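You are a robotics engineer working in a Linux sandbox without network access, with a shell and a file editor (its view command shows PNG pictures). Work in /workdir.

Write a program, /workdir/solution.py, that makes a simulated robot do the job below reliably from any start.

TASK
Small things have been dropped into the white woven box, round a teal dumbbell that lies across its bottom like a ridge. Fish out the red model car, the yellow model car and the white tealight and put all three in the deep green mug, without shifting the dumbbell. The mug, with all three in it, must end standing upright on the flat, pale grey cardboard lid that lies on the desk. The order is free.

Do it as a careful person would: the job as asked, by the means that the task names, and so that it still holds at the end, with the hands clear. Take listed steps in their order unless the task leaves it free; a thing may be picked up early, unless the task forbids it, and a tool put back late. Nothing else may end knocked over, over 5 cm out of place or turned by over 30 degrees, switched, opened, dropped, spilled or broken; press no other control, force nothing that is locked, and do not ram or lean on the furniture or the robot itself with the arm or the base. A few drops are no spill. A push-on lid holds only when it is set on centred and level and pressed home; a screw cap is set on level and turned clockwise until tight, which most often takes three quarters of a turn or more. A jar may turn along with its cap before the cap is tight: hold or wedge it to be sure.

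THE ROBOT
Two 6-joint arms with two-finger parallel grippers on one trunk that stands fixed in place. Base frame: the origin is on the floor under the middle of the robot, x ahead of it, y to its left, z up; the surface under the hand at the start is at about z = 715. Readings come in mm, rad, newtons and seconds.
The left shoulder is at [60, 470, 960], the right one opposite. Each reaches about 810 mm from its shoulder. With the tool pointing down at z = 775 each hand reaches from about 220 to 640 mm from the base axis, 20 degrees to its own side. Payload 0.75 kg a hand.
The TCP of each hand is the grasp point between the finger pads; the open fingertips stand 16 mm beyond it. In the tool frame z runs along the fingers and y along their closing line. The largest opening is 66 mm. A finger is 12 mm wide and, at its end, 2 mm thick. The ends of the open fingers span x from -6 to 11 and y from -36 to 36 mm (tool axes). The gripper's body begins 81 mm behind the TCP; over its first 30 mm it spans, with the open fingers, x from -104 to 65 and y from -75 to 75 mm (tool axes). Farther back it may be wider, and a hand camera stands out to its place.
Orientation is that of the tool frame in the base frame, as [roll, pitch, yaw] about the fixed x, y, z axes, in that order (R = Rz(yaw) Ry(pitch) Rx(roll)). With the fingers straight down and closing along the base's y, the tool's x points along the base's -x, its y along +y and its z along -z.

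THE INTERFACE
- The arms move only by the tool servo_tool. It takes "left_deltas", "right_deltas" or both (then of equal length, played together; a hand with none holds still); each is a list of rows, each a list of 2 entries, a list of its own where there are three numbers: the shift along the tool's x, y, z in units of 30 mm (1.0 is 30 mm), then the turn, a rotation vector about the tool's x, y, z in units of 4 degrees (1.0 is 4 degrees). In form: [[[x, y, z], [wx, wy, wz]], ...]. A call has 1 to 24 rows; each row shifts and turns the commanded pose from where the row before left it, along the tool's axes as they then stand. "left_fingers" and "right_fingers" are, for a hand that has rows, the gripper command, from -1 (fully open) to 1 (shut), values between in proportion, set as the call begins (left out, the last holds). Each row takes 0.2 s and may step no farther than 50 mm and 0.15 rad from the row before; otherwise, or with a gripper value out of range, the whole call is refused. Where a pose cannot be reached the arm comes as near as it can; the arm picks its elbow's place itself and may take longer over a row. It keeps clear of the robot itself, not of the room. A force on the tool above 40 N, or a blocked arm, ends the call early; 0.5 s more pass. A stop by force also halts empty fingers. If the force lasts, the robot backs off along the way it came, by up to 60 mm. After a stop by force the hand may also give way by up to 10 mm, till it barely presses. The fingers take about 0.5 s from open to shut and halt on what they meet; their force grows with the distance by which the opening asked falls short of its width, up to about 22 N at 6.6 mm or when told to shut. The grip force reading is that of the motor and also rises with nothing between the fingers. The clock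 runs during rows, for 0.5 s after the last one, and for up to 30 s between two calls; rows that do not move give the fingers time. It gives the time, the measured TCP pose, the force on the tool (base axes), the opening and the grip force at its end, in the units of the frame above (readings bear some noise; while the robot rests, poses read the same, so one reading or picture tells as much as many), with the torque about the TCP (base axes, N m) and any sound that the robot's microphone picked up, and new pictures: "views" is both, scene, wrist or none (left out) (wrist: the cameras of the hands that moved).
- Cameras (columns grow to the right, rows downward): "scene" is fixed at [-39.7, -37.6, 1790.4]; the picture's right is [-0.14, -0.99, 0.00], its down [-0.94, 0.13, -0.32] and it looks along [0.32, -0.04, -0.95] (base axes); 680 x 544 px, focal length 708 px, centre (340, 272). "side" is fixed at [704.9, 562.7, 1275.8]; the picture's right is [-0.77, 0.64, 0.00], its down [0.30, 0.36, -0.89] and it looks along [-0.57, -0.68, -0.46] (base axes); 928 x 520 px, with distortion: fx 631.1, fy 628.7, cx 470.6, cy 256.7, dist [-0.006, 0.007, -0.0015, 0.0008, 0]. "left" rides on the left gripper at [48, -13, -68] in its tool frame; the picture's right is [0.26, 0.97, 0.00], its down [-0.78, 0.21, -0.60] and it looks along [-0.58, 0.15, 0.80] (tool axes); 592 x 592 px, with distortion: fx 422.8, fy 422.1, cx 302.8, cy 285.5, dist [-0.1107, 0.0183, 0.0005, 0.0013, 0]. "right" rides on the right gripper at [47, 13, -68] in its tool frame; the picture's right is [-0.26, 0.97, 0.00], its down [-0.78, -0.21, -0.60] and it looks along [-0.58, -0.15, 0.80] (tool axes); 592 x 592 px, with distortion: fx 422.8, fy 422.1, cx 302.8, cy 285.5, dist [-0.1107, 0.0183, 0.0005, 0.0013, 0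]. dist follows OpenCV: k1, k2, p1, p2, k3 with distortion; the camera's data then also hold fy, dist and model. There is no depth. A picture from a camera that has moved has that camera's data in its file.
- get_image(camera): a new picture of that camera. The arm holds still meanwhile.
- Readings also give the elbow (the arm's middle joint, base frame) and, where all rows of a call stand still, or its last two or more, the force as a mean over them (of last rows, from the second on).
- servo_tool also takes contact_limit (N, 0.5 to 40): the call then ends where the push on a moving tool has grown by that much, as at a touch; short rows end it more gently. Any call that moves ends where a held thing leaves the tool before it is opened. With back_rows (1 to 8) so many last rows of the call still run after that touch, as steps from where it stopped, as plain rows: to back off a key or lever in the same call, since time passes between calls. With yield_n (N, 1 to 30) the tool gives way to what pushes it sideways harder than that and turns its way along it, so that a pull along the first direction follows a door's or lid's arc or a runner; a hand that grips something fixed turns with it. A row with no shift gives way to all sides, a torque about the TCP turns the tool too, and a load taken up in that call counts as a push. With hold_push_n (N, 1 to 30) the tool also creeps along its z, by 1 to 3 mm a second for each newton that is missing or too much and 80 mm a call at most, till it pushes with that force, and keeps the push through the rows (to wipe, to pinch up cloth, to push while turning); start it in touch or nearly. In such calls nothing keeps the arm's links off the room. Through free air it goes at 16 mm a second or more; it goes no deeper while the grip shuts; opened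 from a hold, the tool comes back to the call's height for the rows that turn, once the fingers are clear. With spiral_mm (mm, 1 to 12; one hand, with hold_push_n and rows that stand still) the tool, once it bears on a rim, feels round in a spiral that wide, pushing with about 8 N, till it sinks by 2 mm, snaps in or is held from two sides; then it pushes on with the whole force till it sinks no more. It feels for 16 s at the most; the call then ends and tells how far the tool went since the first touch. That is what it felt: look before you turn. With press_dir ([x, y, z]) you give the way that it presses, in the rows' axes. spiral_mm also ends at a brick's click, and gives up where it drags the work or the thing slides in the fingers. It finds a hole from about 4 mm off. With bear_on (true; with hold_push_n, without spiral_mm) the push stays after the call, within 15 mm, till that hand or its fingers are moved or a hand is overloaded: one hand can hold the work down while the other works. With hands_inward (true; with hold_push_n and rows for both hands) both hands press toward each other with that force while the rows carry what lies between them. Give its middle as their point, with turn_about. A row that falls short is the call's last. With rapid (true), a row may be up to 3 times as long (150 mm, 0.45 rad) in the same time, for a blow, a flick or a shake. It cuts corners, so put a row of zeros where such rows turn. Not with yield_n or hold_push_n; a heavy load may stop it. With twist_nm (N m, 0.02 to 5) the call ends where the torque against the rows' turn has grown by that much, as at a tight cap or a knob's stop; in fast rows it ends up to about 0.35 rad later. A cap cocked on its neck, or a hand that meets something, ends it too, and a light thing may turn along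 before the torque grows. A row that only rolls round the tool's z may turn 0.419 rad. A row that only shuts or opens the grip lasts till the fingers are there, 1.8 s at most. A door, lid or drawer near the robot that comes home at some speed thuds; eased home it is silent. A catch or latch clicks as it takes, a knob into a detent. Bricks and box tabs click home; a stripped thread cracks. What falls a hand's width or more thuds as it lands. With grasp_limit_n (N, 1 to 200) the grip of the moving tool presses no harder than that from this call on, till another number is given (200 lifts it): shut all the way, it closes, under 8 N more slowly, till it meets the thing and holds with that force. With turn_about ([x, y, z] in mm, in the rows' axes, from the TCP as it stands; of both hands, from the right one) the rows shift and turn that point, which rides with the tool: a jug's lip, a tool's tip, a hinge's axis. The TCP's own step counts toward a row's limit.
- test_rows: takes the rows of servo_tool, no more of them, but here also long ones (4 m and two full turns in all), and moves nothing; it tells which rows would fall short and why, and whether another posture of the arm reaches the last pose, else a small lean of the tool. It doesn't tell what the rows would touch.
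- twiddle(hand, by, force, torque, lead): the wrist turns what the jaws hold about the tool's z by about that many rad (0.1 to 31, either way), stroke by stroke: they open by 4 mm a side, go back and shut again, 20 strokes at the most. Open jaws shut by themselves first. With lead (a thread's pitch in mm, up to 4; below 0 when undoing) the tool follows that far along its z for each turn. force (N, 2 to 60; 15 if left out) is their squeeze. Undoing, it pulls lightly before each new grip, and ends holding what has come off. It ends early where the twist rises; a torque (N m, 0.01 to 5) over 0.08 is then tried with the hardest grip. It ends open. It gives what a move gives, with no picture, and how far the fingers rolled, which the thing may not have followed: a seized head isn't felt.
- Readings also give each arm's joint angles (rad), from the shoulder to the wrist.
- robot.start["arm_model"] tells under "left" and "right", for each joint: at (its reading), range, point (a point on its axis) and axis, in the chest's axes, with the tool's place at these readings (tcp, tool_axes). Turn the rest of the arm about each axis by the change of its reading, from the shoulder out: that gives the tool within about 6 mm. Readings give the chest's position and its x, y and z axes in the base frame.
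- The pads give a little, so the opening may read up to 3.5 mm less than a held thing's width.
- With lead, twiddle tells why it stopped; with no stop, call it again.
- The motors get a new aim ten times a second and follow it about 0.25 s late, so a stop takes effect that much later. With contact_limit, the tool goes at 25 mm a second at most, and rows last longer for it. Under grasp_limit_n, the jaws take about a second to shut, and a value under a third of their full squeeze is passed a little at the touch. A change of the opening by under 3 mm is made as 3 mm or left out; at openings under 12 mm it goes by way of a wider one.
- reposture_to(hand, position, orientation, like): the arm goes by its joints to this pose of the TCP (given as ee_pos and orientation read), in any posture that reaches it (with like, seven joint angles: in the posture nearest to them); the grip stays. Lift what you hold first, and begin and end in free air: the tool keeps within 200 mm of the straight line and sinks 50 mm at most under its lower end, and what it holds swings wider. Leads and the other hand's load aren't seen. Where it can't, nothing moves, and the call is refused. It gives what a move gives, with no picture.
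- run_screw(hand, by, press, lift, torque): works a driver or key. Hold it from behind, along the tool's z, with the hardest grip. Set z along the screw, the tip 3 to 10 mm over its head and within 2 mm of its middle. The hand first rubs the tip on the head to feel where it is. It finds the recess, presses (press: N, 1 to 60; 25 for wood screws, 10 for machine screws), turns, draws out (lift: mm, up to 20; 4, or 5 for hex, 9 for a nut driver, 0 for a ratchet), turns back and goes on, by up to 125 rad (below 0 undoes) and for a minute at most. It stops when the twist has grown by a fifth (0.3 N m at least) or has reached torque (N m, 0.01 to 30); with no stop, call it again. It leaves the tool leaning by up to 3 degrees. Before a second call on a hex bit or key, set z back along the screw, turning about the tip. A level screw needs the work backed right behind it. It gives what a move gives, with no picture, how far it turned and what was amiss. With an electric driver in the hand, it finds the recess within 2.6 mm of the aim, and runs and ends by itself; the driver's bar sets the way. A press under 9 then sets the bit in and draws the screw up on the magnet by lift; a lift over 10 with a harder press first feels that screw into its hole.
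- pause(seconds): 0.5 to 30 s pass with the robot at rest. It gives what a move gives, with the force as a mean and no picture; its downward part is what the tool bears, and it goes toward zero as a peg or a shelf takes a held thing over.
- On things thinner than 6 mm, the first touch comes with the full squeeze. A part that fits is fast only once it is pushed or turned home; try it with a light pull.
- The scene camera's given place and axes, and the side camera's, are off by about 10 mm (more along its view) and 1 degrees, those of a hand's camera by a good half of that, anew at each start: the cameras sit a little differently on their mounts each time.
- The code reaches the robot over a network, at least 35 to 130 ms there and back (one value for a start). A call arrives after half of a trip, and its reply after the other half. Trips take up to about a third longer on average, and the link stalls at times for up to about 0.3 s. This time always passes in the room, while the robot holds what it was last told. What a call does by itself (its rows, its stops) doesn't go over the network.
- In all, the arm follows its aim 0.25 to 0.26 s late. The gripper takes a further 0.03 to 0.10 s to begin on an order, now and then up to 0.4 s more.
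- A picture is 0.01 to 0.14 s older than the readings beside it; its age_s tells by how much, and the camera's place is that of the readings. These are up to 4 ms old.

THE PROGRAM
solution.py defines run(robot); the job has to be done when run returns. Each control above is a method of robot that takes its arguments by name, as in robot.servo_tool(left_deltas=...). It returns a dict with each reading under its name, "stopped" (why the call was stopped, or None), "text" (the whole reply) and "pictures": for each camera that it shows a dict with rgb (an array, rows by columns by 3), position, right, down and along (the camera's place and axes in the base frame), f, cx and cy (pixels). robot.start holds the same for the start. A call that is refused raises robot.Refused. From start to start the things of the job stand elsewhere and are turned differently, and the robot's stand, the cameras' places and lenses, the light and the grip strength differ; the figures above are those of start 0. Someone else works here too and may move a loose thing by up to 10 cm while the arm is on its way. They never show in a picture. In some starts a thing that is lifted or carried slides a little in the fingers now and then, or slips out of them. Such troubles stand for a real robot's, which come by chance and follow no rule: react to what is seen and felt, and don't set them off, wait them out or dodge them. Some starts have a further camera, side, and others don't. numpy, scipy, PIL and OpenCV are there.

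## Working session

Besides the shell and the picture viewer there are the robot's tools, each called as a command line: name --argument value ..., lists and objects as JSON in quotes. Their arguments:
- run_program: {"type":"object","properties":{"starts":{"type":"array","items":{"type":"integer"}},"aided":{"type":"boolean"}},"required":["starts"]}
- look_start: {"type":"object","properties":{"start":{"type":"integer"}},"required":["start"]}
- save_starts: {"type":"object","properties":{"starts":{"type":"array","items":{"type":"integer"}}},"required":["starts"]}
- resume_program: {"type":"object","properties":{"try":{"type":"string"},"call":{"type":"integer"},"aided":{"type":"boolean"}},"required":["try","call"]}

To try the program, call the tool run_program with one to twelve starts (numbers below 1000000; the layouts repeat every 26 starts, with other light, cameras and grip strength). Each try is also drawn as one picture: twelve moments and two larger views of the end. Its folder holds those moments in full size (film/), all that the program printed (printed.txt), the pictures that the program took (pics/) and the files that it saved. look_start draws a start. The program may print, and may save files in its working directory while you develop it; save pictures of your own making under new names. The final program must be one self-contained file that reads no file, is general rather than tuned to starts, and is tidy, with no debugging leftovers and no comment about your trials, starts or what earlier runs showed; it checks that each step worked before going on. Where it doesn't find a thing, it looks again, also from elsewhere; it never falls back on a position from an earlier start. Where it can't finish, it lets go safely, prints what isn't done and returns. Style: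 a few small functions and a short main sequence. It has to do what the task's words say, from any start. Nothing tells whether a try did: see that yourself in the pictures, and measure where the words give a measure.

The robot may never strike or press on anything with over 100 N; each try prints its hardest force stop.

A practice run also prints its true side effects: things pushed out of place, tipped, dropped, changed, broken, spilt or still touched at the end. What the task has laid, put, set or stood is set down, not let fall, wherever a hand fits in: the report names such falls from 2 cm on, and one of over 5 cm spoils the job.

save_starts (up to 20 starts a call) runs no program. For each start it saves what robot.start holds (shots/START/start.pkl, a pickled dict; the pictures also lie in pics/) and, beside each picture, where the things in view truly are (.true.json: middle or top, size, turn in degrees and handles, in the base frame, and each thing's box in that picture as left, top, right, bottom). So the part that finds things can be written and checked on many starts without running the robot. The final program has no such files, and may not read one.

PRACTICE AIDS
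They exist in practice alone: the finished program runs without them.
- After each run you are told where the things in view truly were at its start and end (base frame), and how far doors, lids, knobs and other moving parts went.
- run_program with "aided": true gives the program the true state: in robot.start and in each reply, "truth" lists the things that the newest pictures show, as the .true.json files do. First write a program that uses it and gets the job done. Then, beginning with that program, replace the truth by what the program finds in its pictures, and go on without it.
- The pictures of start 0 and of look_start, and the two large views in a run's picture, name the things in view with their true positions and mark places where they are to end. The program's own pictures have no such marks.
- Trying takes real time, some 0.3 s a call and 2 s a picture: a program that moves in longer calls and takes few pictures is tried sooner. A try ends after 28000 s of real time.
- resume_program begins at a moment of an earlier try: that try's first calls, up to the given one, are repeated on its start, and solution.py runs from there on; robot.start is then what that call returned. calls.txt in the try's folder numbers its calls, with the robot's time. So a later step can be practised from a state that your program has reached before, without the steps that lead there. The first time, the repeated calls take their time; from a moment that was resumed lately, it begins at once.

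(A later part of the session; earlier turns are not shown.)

```bash
cd /workdir && ls && wc -l src/* && cat build.sh && cat src/10_head* src/15_shapes* src/20_arm*
```

```text
ba.py
build.sh
dev.py
dev_collect.py
dev_tail.py
geo.py
lib0.py
mont.py
pics
rep.py
runs
shots
solution.py
src
start0
tmp
truth.py
   86 src/10_head.py
   75 src/15_shapes.py
  131 src/20_arm.py
  101 src/30_view.py
   87 src/40_calib.py
   90 src/50_find.py
  140 src/55_outline.py
  149 src/60_plan.py
  266 src/70_job.py
 1125 total
#!/bin/bash
cd /workdir; cat src/[0-9]*.py > solution.py
if [ "$1" = dev ]; then cat dev_tail.py >> solution.py; fi
python -c "import solution" && wc -l solution.py
"""Fish two model cars and a tealight out of the woven box into the mug, and stand the mug on the lid.

Lengths are in mm and angles in degrees; a pose is a 4 x 4 matrix, and most helpers take batches of poses.
"""
import itertools
from functools import cached_property

import cv2
import numpy as np
from scipy.optimize import least_squares
from scipy.spatial.transform import Rotation

DESK = 715.0                                    # height of the desk top
HOVER = 910.0                                   # from this height on, a hand and its load clear the box
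UP = np.array([0.0, 0.0, 1.0])


class Failed(Exception):
    """A step that could not be done."""


# ---------------------------------------------------------------- geometry

def vec(x=0.0, y=0.0, z=0.0):
    return np.stack(np.broadcast_arrays(x, y, z), -1).astype(float)


def grid(*axes):
    """All combinations of the values, one row each."""
    return np.stack(np.meshgrid(*axes, indexing="ij"), -1).reshape(-1, len(axes)).astype(float)


def norm(v):
    return np.linalg.norm(v, axis=-1)


def shift(v):
    v = np.asarray(v, float)
    T = np.tile(np.eye(4), v.shape[:-1] + (1, 1))
    T[..., :3, 3] = v
    return T


def spin(v):
    """The turn by a rotation vector."""
    v = np.asarray(v, float)
    T = shift(0 * v)
    T[..., :3, :3] = Rotation.from_rotvec(v.reshape(-1, 3), degrees=True).as_matrix().reshape(v.shape + (3,))
    return T


def turn(axis, angle):
    return spin(vec(**{axis: angle}))


def at(T):
    return T[..., :3, 3]


def place(T, points):
    return points @ np.swapaxes(T[..., :3, :3], -1, -2) + at(T)[..., None, :]


def bearing(v):
    return np.degrees(np.arctan2(v[..., 1], v[..., 0]))


def headings(angles):
    return np.stack([np.cos(np.radians(angles)), np.sin(np.radians(angles))], -1)


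def ring(radius, z=0.0, n=24):
    return vec(*radius * headings(np.arange(n) * 360 / n).T, z)


def softened(errors, scale):
    """Errors whose squares grow only slowly beyond the scale, so that outliers count little."""
    return scale * np.sign(errors) * np.sqrt(np.log1p((errors / scale) ** 2))


def downward(yaw, lean_x=0.0, lean_y=0.0):
    """Fingers down, turned by yaw, then the top of the hand leant toward the base's x and y."""
    return spin(vec(-np.asarray(lean_y), lean_x)) @ turn("z", yaw) @ turn("y", 180)


inv = np.linalg.inv


# ---------------------------------------------------------------- shapes
# A room is a dict of the poses of the things found so far. Each shape gives the distance from points in its own axes.

def block(*spans):
    """Distance to a block, given as (coordinate, from, to) for each of its axes; negative inside."""
    out = [abs(value - (low + high) / 2) - (high - low) / 2 for value, low, high in spans]
    return np.sqrt(sum(np.maximum(o, 0) ** 2 for o in out)) + np.minimum(np.max(out, 0), 0)


def box_plan(x, y):
    """Distance outward from the inner face of the box's walls."""
    return block((x, -90, 90), (y, -120, 120)) - 20


def car_shape(x, y, z):
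    """Body, cabin and wheels of a car that is either way up."""
    return np.min([block((x, -31, 31), (y, -14, 14), (z, -6, 6)), block((x, -19, 19), (y, -12, 12), (z, -16, 16)),
                   block((abs(x), 13, 25), (y, -15.5, 15.5), (z, -10, 10))], 0)


def dumbbell_shape(x, y, z):
    hexagon = np.maximum(abs(z), 0.866 * abs(y) + 0.5 * abs(z))
    return np.minimum(block((abs(x), 51, 94), (hexagon, -33, 33)), block((x, -60, 60), (np.hypot(y, z), -16, 16)))


def mug_shape(x, y, z):
    return np.minimum(block((np.hypot(x, y), 34, 39), (z, -95, 0)), block((x, 39, 77), (y, -7, 7), (z, -80, -8)))


SHAPES = {
    "box": lambda x, y, z: block((box_plan(x, y), 0, 12), (z, 0, 135)),
    "dumbbell": dumbbell_shape,
    "mug": mug_shape,
    "red car": car_shape,
    "yellow car": car_shape,
    "tealight": lambda x, y, z: block((np.hypot(x, y), -19, 19), (z, -8.5, 8.5)),
}
BULKY = ("box", "dumbbell", "mug")


def local(T, points):
    return np.moveaxis((points - at(T)) @ T[:3, :3], -1, 0)


def gap(room, points, names=BULKY):
    """Distance from the points to the nearest of the named things, or to the plate that the robot stands on."""
    plate = block(*zip(np.moveaxis(points, -1, 0), (-300, -650, 780), (190, 650, 835)))
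    return np.min([plate] + [SHAPES[name](*local(room[name], points)) for name in names if name in room], 0)


def in_box(room, points):
    return box_plan(*local(room["box"], points)[:2]) < 5


def in_mug(room, points):
    return norm((points - at(room["mug"]))[..., :2]) < 34


def ground(room, points):
    """Height of what lies under the points: the desk, the lid, or the bottom of the box or the mug."""
    height = DESK + 8.0 * in_box(room, points) if "box" in room else np.full(points.shape[:-1], DESK)
    if "lid" in room:
        x, y, _ = local(room["lid"], points)
        height = height + 13.0 * ((abs(x) < 86) & (abs(y) < 101))
    if "mug" in room:
        height = np.where(in_mug(room, points), room["mug"][2, 3] - 87, height)
    return height


def finger(heights):
    """Points round the +y finger at these heights over its tip, in the tool's axes, with the gripper shut."""
    h, across, outer = grid(heights, (-1, 0, 1), (0, 1)).T
    return vec(2.7 + across * np.minimum(5.5 + 0.34 * h, 28), 0.04 * h + outer * np.minimum(2 + 0.42 * h, 24), 16.5 - h)


# ---------------------------------------------------------------- the arms

JOINT_RANGE = np.array([(-120, 11, 36, -100, 15, -168), (120, 150, 150, 100, 122, 168)])
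LAG_RANGE = np.array([(-1, -1.4, -2.5, -1.5, -1.5, -1.5), (1, 4, 1.5, 1.5, 1.5, 1.5)])
FRICTION = {1: (-0.4, 0.9), 2: (-0.5, 0.0)}     # the least lag of the shoulder and the elbow, turning down and up


class Arm:
    """One arm with its hand camera. All its poses are corrected by the calibration."""

    def __init__(self, robot, side):
        self.robot, self.side, self.reply = robot, side, robot.start
        model = robot.start["arm_model"][side]
        shoulder, elbow, wrist = np.array(model["point"])[[1, 3, 5]]
        self.shoulder = shoulder + robot.start["chest position"]
        self.links = norm(np.diff([shoulder, elbow, wrist, model["tcp"]], axis=0))
        self.mount = self.nominal_mount = inv(self.reading) @ camera_pose(robot.start["pictures"][side])
        self.offsets, self.sent, self.shut, self.parked, self.other = np.zeros(6), self.reading, False, False, None

    def joints(self, T):
        """Heading, rise of the upper arm, bend of the elbow, and roll, pitch, roll of the wrist."""
        upper, fore, hand = self.links
        wrist = at(T) - hand * T[..., :3, 2] - self.shoulder
        span = np.minimum(norm(wrist), upper + fore)
        rise = np.degrees(np.arcsin(wrist[..., 2] / norm(wrist)))
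        above, below = (np.degrees(np.arccos(np.clip((a * a + span ** 2 - b * b) / (2 * a * span), -1, 1)))
                        for a, b in ((upper, fore), (fore, upper)))
        rest = turn("y", rise - below) @ turn("z", -bearing(wrist)) @ T @ turn("y", -90)
        angles = Rotation.from_matrix(rest[..., :3, :3].reshape(-1, 3, 3)).as_euler("XYX", degrees=True)
        return np.concatenate([vec(bearing(wrist), rise + above, above + below), angles.reshape(wrist.shape)], -1)

    def forward(self, q):
        upper, fore, hand = (shift(vec(length)) for length in self.links)
        heading, rise, bend, roll, pitch, twist = np.moveaxis(q, -1, 0)
        return (shift(self.shoulder) @ turn("z", heading) @ turn("y", -rise) @ upper @ turn("y", bend) @ fore
                @ turn("x", roll) @ turn("y", pitch) @ turn("x", twist) @ hand @ turn("y", 90))

    def spare(self, T):
        """How far the joints stay from their limits; below zero the pose is out of reach."""
        q = self.joints(T) - self.offsets
        return np.minimum(q - JOINT_RANGE[0], JOINT_RANGE[1] - q).min(-1)

    @property
    def reading(self):
        T = shift(self.reply[self.side + "_ee_pos"])
        T[:3, :3] = Rotation.from_euler("xyz", self.reply[self.side + "_orientation"]).as_matrix()
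        return T

    @property
    def pose(self):
        return self.forward(self.joints(self.reading) + self.offsets)

    @property
    def opening(self):
        return self.reply[self.side + "_gripper_width"]

    @property
    def holds(self):
        return self.shut and self.opening > 1.5

    def path(self, start, goal, step=40.0):
        """Poses along a straight line; the hand turns the way that keeps the wrist off its limits."""
        q0, q1 = self.joints(start), self.joints(goal)
        count = int(max(norm(at(goal) - at(start)) / step, abs(q1 - q0).sum() / 12)) + 1
        part = np.linspace(0, 1, count + 1)[:, None]
        poses = self.forward(q0 + part * (q1 - q0))
        poses[:, :3, 3] = at(start) + part * (at(goal) - at(start))
        return poses

    def play(self, rows, **more):
        for k in range(0, len(rows), 24):
            self.reply = self.robot.servo_tool(**{self.side + "_deltas": rows[k:k + 24]}, **more)
            if self.reply["stopped"]:
                self.sent = self.reading
                return False
        return True

    def move(self, goal, step=40.0):
        """One move to the goal that allows for the joints' lag. False if it was stopped."""
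        q = self.joints(self.path(self.pose, goal, step)) - self.offsets
        lag, way = np.clip(self.joints(self.sent) - self.joints(self.reading), *LAG_RANGE), q[-1] - q[-2]
        for k, (down, up) in FRICTION.items():
            if abs(way[k]) > 0.1:
                lag[k] = max(lag[k], up) if way[k] > 0 else min(lag[k], down)
        poses = self.forward(q + lag)
        poses[0], rows = self.sent, []
        for a, b in zip(poses, poses[1:]):
            twist = Rotation.from_matrix(a[:3, :3].T @ b[:3, :3]).as_rotvec(degrees=True)
            parts = int(max(norm(twist) / 8, norm(at(b) - at(a)) / 48)) + 1
            for k in range(parts):
                rows.append([((at(b) - at(a)) @ (a @ spin(twist * k / parts))[:3, :3] / 30 / parts).tolist(), (twist / 4 / parts).tolist()])
        self.sent = poses[-1]
        return self.play(rows)

    def reach(self, goal, step=40.0, within=1.3):
        """Moves, and makes up for what the soft joints fall short. False if stopped or held up."""
        for _ in range(5):
            if not self.move(goal, step):
                return False
            miss = norm((at(goal) - at(self.pose)) * (1, 1, 0.5))
            if miss < within:
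                break
        return miss < within + 3

    def travel(self, goal):
        """Rises clear of everything on the desk and goes to a pose up there, with the other arm out of the way."""
        if not self.other.parked:
            self.other.park()
        self.parked = False
        return self.rise() and self.move(goal)

    def rise(self):
        pose = self.pose
        return pose[2, 3] > HOVER - 15 or self.reach(lifted(pose), 25, within=8)

    def park(self):
        self.rise()
        self.parked = self.move(shift([300, self.shoulder[1], 1000]) @ downward(0))

    def grip(self, opening):
        self.shut = opening == 0
        self.play([[[0, 0, 0], [0, 0, 0]]] * 5, **{self.side + "_fingers": float(np.clip(1 - opening / 33, -1, 1))})

    def look(self):
        return View(self.robot.get_image(camera=self.side)["pictures"][self.side], self)


def lifted(pose):
    return shift(vec(z=np.maximum(HOVER - pose[..., 2, 3], 0))) @ pose
```

```bash
cd /workdir && cat src/60_plan* src/70_job*
```

```text
# ---------------------------------------------------------------- planning

LOOSE = ("tealight", "red car", "yellow car")
AWKWARD = 22.0                                  # plans that cost more than this come too near to something
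FINGER = finger((0, 6, 13, 22, 33, 46, 62, 80))
HULLS = {"tealight": np.concatenate([ring(19, -8.5, 12), ring(19, 8.5, 12)])}
HULLS["red car"] = HULLS["yellow car"] = np.concatenate(
    [grid((-30, 30), (-13, 13), (-5, 5)), grid((-18, 18), (-11, 11), (-15, 15)), grid((-24, 24), (-15.5, 15.5), (-6, 6))])


def optimise(cost, low, high, count=2500):
    """Random search that closes in on the cheapest of the parameter rows. Returns it with its cost."""
    random, low, high = np.random.default_rng(1), np.array(low, float), np.array(high, float)
    x = random.uniform(low, high, (count, len(low)))
    for k in range(7):
        costs = cost(x)
        best = x[np.argsort(costs)[:24 >> k // 2]]
        x = np.clip(best[random.integers(len(best), size=500)] + random.normal(size=(500, len(low))) * (high - low) * 0.12 * 0.6 ** k, low, high)
        x[:len(best)] = best
    return best[0], costs.min()


def crowding(distance, comfort):
    """A cost of 1 at the comfortable distance that grows steeply below it, to 30 at a touch."""
    t = 3.4 * (1 - distance / comfort)
    return np.exp(np.minimum(t, 3.4)) * (1 + np.maximum(t - 3.4, 0))


def hand_points(arm, poses, opening):
    """Points on the fingers, and points on the gripper's body and its cameras."""
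    fingers = np.concatenate([FINGER * (1, side, 1) + vec(y=side * np.asarray(opening)[..., None] / 2) for side in (-1, 1)], -2)
    body = np.concatenate([grid((-26, 29), np.linspace(-76, 76, 9), (-80,)), grid((-26, 29), (-76, 76), (-95, -110)),
                           grid((-108, -80, -55), (-26, 0, 26), (-90, -115)), grid((46, 68), (-12, 12), (-65, -80)) + (0, arm.mount[1, 3], 0)])
    return place(poses, fingers), place(poses, body)


def strain(arm, *poses):
    """The cost of poses near or beyond the arm's limits."""
    return crowding(np.min([arm.spare(pose) for pose in poses], 0) + 1, 4)


def slope(v):
    return np.degrees(np.arcsin(np.clip(abs(v[..., 2]), 0, 1)))


def aimed(arm, target, turned, distance):
    """The pose with this turn from which the camera sees the target over the fingertips."""
    sight = (turned @ arm.mount @ shift(vec(0, -0.3, 0.95) * np.asarray(distance)[..., None]))
    return lifted(shift(target - at(sight)) @ turned)


def plan_look(arm, room, target, radius, earlier=()):
    """A steep view of what lies round the target, from another side than the earlier views."""
    def poses(x):
        return aimed(arm, target, downward(*x[:, :3].T), x[:, 3])

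    def cost(x):
        P = poses(x)
        eyes = at(P @ arm.mount)
        way = (eyes - target) / norm(eyes - target)[:, None]
        hidden = ~in_sight(room, target + ring(radius, 0, 5), eyes[:, None])
        alike = sum(np.exp(-(norm(way - (at(v.pose) - target) / norm(at(v.pose) - target)) / 0.3) ** 2) for v in earlier)
        return (strain(arm, P) + 4 * hidden.mean(1) + ((90 - slope(way)) / 30) ** 2 + 4 * alike + ((norm(eyes - target) - 220 - radius) / 120) ** 2
                + norm(arm.joints(P) - arm.joints(arm.pose)) / 150 + 2 * (norm(x[:, 1:3]) / 32) ** 8)

    return poses(optimise(cost, (-180, -32, -32, 200), (180, 32, 32, 480), 800)[0][None])[0]


def plan_grasp(arm, room, name):
    """The pose and opening with which the fingers come straight down round the thing, clear of all else."""
    thing, others = room[name], [other for other in LOOSE if other != name]

    def poses(x):
        turned = downward(*x[:, :3].T)
        return shift(at(thing)) @ turned @ shift(-vec(2.7, x[:, 3], 16.5 - x[:, 4]))

    def cost(x):
        P = poses(x)
        fingers, body = hand_points(arm, P, x[:, 5])
        closing, across = P[:, :3, 1] @ thing[:3, :3], P[:, :3, 0] @ thing[:3, :3]
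        if name == "tealight":
            askew, pitch = np.minimum(slope(closing), 90 - slope(closing)), ((90 - slope(P[:, :3, 2])) / 18) ** 2
        else:
            askew = np.degrees(np.arccos(np.minimum(abs(closing[:, 1:]).max(1), 1)))
            pitch = ((np.degrees(np.arccos(np.minimum(abs(across[:, 0]), 1))) - 21) / 10) ** 2
        tips = (fingers[..., 2] - ground(room, fingers)).min(1)
        return (crowding(gap(room, fingers, BULKY).min(1), 8) + crowding(gap(room, body, BULKY).min(1), 11)
                + crowding(gap(room, fingers, others).min(1), 4) + crowding(gap(room, fingers, [name]).min(1), 4)
                + crowding(tips + 1.5, 1.5) + 0.9 * np.maximum(8 - x[:, 4], 0) + (askew / 9) ** 2 + (x[:, 3] / 5) ** 2 + pitch
                + strain(arm, P, lifted(P)) + (norm(x[:, 1:3]) / 40) ** 8 + abs(arm.joints(P)[:, 5]) / 200)

    x, least = optimise(cost, (-180, -42, -42, -7, 1, 30), (180, 42, 42, 7, 14, 62), 5000)
    return poses(x[None])[0], x[5], least


def uphill(T):
    """The level direction toward the higher end of a car."""
    return headings(bearing(T[..., :3, 0] * T[..., 2:3, 0]))


def plan_release(arm, room, name, held, opening):
    """The pose in which the thing, held at `held` in the tool's axes, fits down into the mug and may be let go.
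    A car goes in end first, and slanting the same way as a car that is there, so that the two nest."""
    rim, inside = at(room["mug"]), [other for other in LOOSE if other in room and in_mug(room, at(room[other]))]

    def poses(x):
        turned = downward(*x[:, :3].T)
        return shift(rim + x[:, 3:] - at(turned @ held)) @ turned

    def cost(x):
        P = poses(x)
        thing, (fingers, body) = P @ held, hand_points(arm, P, opening)
        hull = place(thing, HULLS[name]) - rim
        radius, low = norm(hull[..., :2]), hull[..., 2].min(1)
        if name == "tealight":
            posture = (90 - slope(thing[:, :3, 2])) / 22
        else:
            posture = np.maximum(65 - slope(thing[:, :3, 0]), 0) / 12
        nesting = sum(norm(uphill(thing) - uphill(room[other])) ** 2 for other in inside if "tealight" not in (name, other))
        return (crowding(34 - (radius - 0.35 * np.maximum(hull[..., 2], 0)).max(1), 6) + (norm(x[:, 3:5]) / 8) ** 2
                + crowding(gap(room, fingers, ["mug"]).min(1), 6) + crowding(gap(room, body, ["mug"]).min(1), 14)
                + crowding(gap(room, np.concatenate([fingers, body], 1), ["box"]).min(1), 18)
                + crowding(gap(room, np.concatenate([fingers, hull + rim], 1), inside).min(1) + 3, 6)
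                + (np.maximum(low + 25, 0) / 12) ** 2 + (np.maximum(-25 - low, 0) / 3) ** 2 + np.minimum(posture, 3) ** 2 + 2.5 * nesting
                + strain(arm, P, lifted(P)) + (norm(x[:, 1:3]) / 46) ** 8 + norm(arm.joints(P) - arm.joints(arm.pose)) / 200)

    x, least = optimise(cost, (-180, -52, -52, -10, -10, -12), (180, 52, 52, 10, 10, 45))
    return poses(x[None])[0], least


def plan_pinch(arm, room, goal, tried):
    """The pose that takes the mug's wall from above, away from its handle, its contents and the places tried before."""
    def poses(x):
        side = np.where(x[:, 1] > 0, 90, -90)
        return room["mug"] @ turn("z", x[:, 0]) @ shift(vec(36.5 + x[:, 3], 0, 2 - 12 * np.cos(np.radians(x[:, 2])))) @ downward(side) @ turn("y", x[:, 2]) @ shift(vec(-2.7))

    def cost(x):
        P = poses(x)
        there = shift(goal - at(room["mug"])) @ P
        fingers, body = hand_points(arm, P, 28)
        hand = np.concatenate([fingers, body], 1)
        return (crowding(gap(room, fingers, ["mug"]).min(1), 6) + crowding(gap(room, hand, ["box"]).min(1), 20)
                + crowding(gap(room, fingers, LOOSE).min(1) + 3, 7) + ((abs(x[:, 0]) - 110) / 50) ** 4 + (x[:, 2] / 15) ** 2
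                + sum(8 * np.exp(-(norm(at(P) - at(T)) / 25) ** 2) for T in tried) + strain(arm, P, lifted(P), there, lifted(there))
                + abs(arm.joints(P)[:, 5]) / 200)

    return poses(optimise(cost, (-180, -1, -25, 0), (180, 1, 25, 5), 1000)[0][None])[0]


# ---------------------------------------------------------------- the steps of the job

DESK_SPOTS = grid((310, 530), (-450, -250, -50, 150, 350, 550), (DESK + 15,))
# turn of the hand, its lean outward and sideways, and the camera's distance
CALIBRATION_VIEWS = [(0, 10, 0, 400), (50, 0, 10, 300), (110, 5, 15, 330), (140, -10, 15, 270), (80, -20, -5, 380), (20, -15, 20, 290),
                     (-30, 5, -20, 330), (-60, 5, -5, 260), (-100, -15, -15, 380), (-140, -15, -5, 290), (-80, -12, 10, 340)]


def nearer(arms, point):
    return arms[0] if point[1] > -170 else arms[1]


def look_at(arm, room, target, radius, count=2):
    views = []
    for _ in range(count):
        arm.travel(plan_look(arm, room, target, radius, views))
        views.append(arm.look())
    return views


def look_round(arm, target):
    """Views of the target with the joints in many different postures."""
    outward, mirror = turn("z", bearing(target - arm.shoulder)), np.sign(arm.shoulder[1])
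    for yaw, out, side, distance in CALIBRATION_VIEWS:
        pose = aimed(arm, target, outward @ downward(yaw * mirror, out, side * mirror), distance)
        poses = shift(-np.arange(0, 300, 15)[:, None] * outward[:3, 0]) @ pose
        if (arm.spare(poses) > 0).any() and arm.travel(poses[np.argmax(arm.spare(poses) > 0)]):
            yield arm.look()


def glimpse_dumbbell(robot, arms, room):
    for arm in arms:
        arm.grip(66)
        arm.park()
    overviews = (look_at(nearer(arms, spot), room, spot, 180, 1) for spot in DESK_SPOTS[np.argsort(abs(DESK_SPOTS[:, 1]))])
    for views in itertools.chain([[View(robot.get_image(camera="scene")["pictures"]["scene"])]], overviews):
        for spot in colour_spots(views, "dumbbell", DESK + 50, (45, 140)):
            return spot
    raise Failed("the dumbbell was not found")


def survey(robot, arms, room):
    """Calibrates both arms on the box and its surroundings, and finds the things of the job."""
    spot, views = glimpse_dumbbell(robot, arms, room), []
    for attempt in range(2):
        views += look_round(arms[1], spot + (70, -150, 40 * attempt))
        views += look_round(arms[0], spot + (0, 0, 40 * attempt - 25))
        points, sound = calibrate(arms, views)
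        if sound:
            break
    else:
        raise Failed("the hand cameras could not be calibrated")
    own = [view for view in views if view.arm is arms[0]]
    spot = min(colour_spots(own, "dumbbell", DESK + 45, (80, 130)) or [spot], key=lambda other: norm(other - spot))
    starts = shift(vec(*spot[:2], DESK + 41)) @ turn("z", np.arange(0, 180, 15))
    room["dumbbell"], _ = fit_solid(silhouettes(own, room, "dumbbell", spot), "dumbbell", starts, (40, 40, 5, 1, 1, 30))
    room["box"] = find_box(room["dumbbell"], points)
    for name, seen, centre, radius in [(name, own, at(room["box"]), 175) for name in LOOSE] + [("mug", views[::2], vec(400, -100), 330)]:
        pose = FINDERS[name](seen, room, name, centre, radius)
        if pose is not None:
            room[name] = pose


def search(arms, room, name, spots):
    """Looks for a thing round one spot after the other, and closer where it shows. True once it is found."""
    for spot in spots:
        arm = arms[1] if name not in LOOSE and spot[1] < 50 else nearer(arms, spot)
        views = look_at(arm, room, spot, 50 if name in LOOSE and in_box(room, spot) else 120)
        pose = FINDERS[name](views, room, name, spot, 170)
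        if pose is not None and norm((at(pose) - spot)[:2]) > 60:
            views = look_at(arm, room, at(pose), 120 if name == "lid" else 35)
            pose = FINDERS[name](views, room, name, at(pose), 30)
        if pose is not None:
            room[name] = pose
            return views


def locate(arms, room, name, spot=None):
    """Looks for a thing at the spot or where it was last, then in the box, then all over the desk."""
    last = room.pop(name, None)
    first = [spot] if spot is not None else [at(last)] if last is not None else []
    inside = place(room["box"], np.concatenate([grid((0,), (-80, 80), (20,)), grid((-60, 60), (-90, 90), (20,))]))
    outside = sorted(DESK_SPOTS, key=lambda other: norm(other - (first + [vec(350, -350)])[0]))
    views = search(arms, room, name, first + list(inside) * (name in LOOSE) + outside)
    if not views:
        raise Failed(f"the {name} was not found")
    return views


def pick(arm, room, name, grasp, opening):
    """Takes the thing and lifts it clear. Returns its pose in the tool's axes, or None."""
    arm.travel(lifted(grasp))
    arm.grip(opening)
    if not (arm.reach(lifted(grasp), within=4) and arm.reach(shift(55 * UP) @ grasp, 25, within=2)):
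        return None
    pose = recheck(arm.look(), room, name)
    if pose is None:
        return None
    grasp[:2, 3] += (at(pose) - at(room[name]))[:2]
    if not (arm.reach(shift(25 * UP) @ grasp, 15) and arm.reach(shift(5 * UP) @ grasp, 10) and arm.move(shift(-2.5 * UP) @ grasp, 4)):
        return None
    arm.grip(0)
    held = inv(arm.pose) @ pose
    held[1, 3] = 0
    if arm.holds and arm.reach(shift(30 * UP) @ grasp, 10, within=4) and arm.holds and arm.rise() and arm.holds:
        return held


def put_back(arm, grasp, opening):
    if arm.travel(lifted(grasp)) and arm.reach(lifted(grasp), within=3) and arm.reach(shift(30 * UP) @ grasp, 25):
        arm.reach(shift(2 * UP) @ grasp, 8, within=2)
    arm.grip(opening)


def drop_in(arm, room, name, held):
    """Lowers the held thing into the mug and lets go. False if it is lost, or the mug is gone or out of reach."""
    opening = max(arm.opening + 8, 37)
    for _ in range(4):
        held = in_hand(arm.look(), room, name, held)
        release, cost = plan_release(arm, room, name, held, opening)
        before = release @ shift(vec(z=-65))
        if cost > AWKWARD or not arm.holds:
            return False
        if not (arm.travel(lifted(before)) and arm.reach(before, 25, within=3)):
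            continue
        view = arm.look()
        now = in_hand(view, room, name, held)
        view.clear &= ~view.covered_by(place(now, HULLS[name]))
        mug = recheck(view, room, "mug")
        if mug is None:
            return False
        if norm(place(now, HULLS[name]).max(0) - place(held, HULLS[name]).max(0)) < 5:
            release[:2, 3] += 0.7 * (at(mug) - at(room["mug"]))[:2]
            if arm.reach(shift(40 * UP) @ release, 15) and arm.reach(shift(18 * UP) @ release, 10) and arm.holds:
                arm.reach(release, 6, within=3)
                arm.grip(opening)
                return True
    return False


def lies_in_mug(arm, room, name):
    views = look_at(arm, room, at(room["mug"]) - 55 * UP, 15)
    pose = find_in_mug(views, room, name)
    if pose is not None:
        room[name] = pose
    return pose is not None


def fetch(arms, arm, room, name, grasp, opening):
    """One try at getting a thing into the mug. If it isn't there afterwards, it is found anew."""
    held = pick(arm, room, name, grasp, opening)
    del room[name]
    dropped = held is not None and drop_in(arm, room, name, held)
    kept = held is not None and arm.holds
    if kept:
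        put_back(arm, grasp, opening)
    elif arm.shut:
        arm.grip(opening)
    below = vec(*at(arm.pose)[:2], DESK + 20)
    arm.rise()
    arm.grip(66)
    if held is not None and norm((below - at(room["mug"]))[:2]) < 110 and lies_in_mug(arm, room, name):
        return True
    if dropped:
        return not search(arms, room, name, [below])
    locate(arms, room, name, below)
    if kept:
        bring_mug_near(arms, room)
    return False


def bring_mug_near(arms, room):
    """Finds the mug anew, and stands it beside the box if the left hand can't reach over it."""
    for tried in [[]] * 3:
        locate(arms, room, "mug")
        goal = at(room["box"]) + (-40, -235, 95)
        if norm((at(room["mug"]) - arms[0].shoulder)[:2]) < 700 or norm(at(room["mug"]) - goal) < 25:
            return
        carry_mug(arms[1], room, goal, tried)


def fill_mug(arms, room, todo):
    """Takes the things in their order, but leaves for later one that the fingers can't get round."""
    for _ in range(20):
        plans = []
        for name in todo:
            if name not in room:
                locate(arms, room, name)
            plans += [plan_grasp(arm, room, name) + (arm, name) for arm in arms if norm((at(room[name]) - arm.shoulder)[:2]) < 700]
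            if plans and min(plan[2] for plan in plans) < AWKWARD:
                break
        grasp, opening, cost, arm, name = min(plans, key=lambda plan: plan[2])
        if cost > 3 * AWKWARD:
            raise Failed(f"the fingers can't get round the {name}")
        if fetch(arms, arm, room, name, grasp, opening):
            todo.remove(name)
        if not todo:
            return
    raise Failed("too many tries")


def set_down(arm, goal):
    """Lowers the load toward the goal and on, until something takes its weight."""
    arm.reach(shift(6 * UP) @ goal, 8, within=2)
    heights = []
    while len(heights) < 16 and (len(heights) < 4 or heights[-4] - heights[-1] > 2.5):
        arm.move(shift(-4 * UP + (at(arm.pose) - at(goal)) * (0.5, 0.5, 1)) @ goal)
        heights.append(arm.pose[2, 3])


def carry_mug(arm, room, goal, tried):
    """Takes the mug by its wall and stands it so that the middle of its rim comes to the goal."""
    pinch = plan_pinch(arm, room, goal, tried)
    arm.travel(lifted(pinch))
    arm.grip(28)
    mug = recheck(arm.look(), room, "mug") if arm.reach(shift(55 * UP) @ pinch, 25, within=2) else None
    if mug is not None:
        pinch[:2, 3] += (at(mug) - at(room["mug"]))[:2]
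        if arm.reach(shift(30 * UP) @ pinch, 12) and arm.reach(pinch, 8, within=2):
            arm.grip(0)
            pinch = arm.pose
            there = shift(goal - at(mug)) @ pinch
            height = pinch[2, 3] + DESK + 123 - mug[2, 3]
            for part in np.linspace(0, 1, int(norm(at(there) - at(pinch)) / 70) + 2):
                way = vec(*(at(pinch) + part * (at(there) - at(pinch)))[:2], height)
                if not (arm.holds and arm.reach(shift(way - at(pinch)) @ pinch, 12, within=2)):
                    break
            set_down(arm, arm.pose if not arm.holds else shift((at(arm.pose) - at(there)) * (1, 1, 0)) @ there)
            room["mug"] = shift((at(arm.pose) - at(pinch)) * (1, 1, 0)) @ mug
            arm.grip(28)
        else:
            tried.append(pinch)
    arm.rise()
    arm.grip(66)


def stand_on_lid(arms, room):
    for tried in [[]] * 6:
        locate(arms, room, "lid")
        views = locate(arms, room, "mug")
        x, y, _ = local(room["lid"], at(room["mug"]))
        if abs(x) < 42 and abs(y) < 57:
            return
        for name in LOOSE[1:]:
            pose = find_in_mug(views, room, name)
            room[name] = room[name] if pose is None else pose
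        carry_mug(arms[1], room, vec(*at(room["lid"])[:2], DESK + 108), tried)
    raise Failed("the mug could not be stood on the lid")


def run(robot):
    arms = [Arm(robot, "left"), Arm(robot, "right")]
    arms[0].other, arms[1].other = arms[::-1]
    room, todo = {}, list(LOOSE)
    try:
        survey(robot, arms, room)
        if "mug" not in room:
            locate(arms, room, "mug")
        fill_mug(arms, room, todo)
        stand_on_lid(arms, room)
    except Failed as failure:
        print("Not done:", failure)
    for arm in arms:
        arm.park()
```

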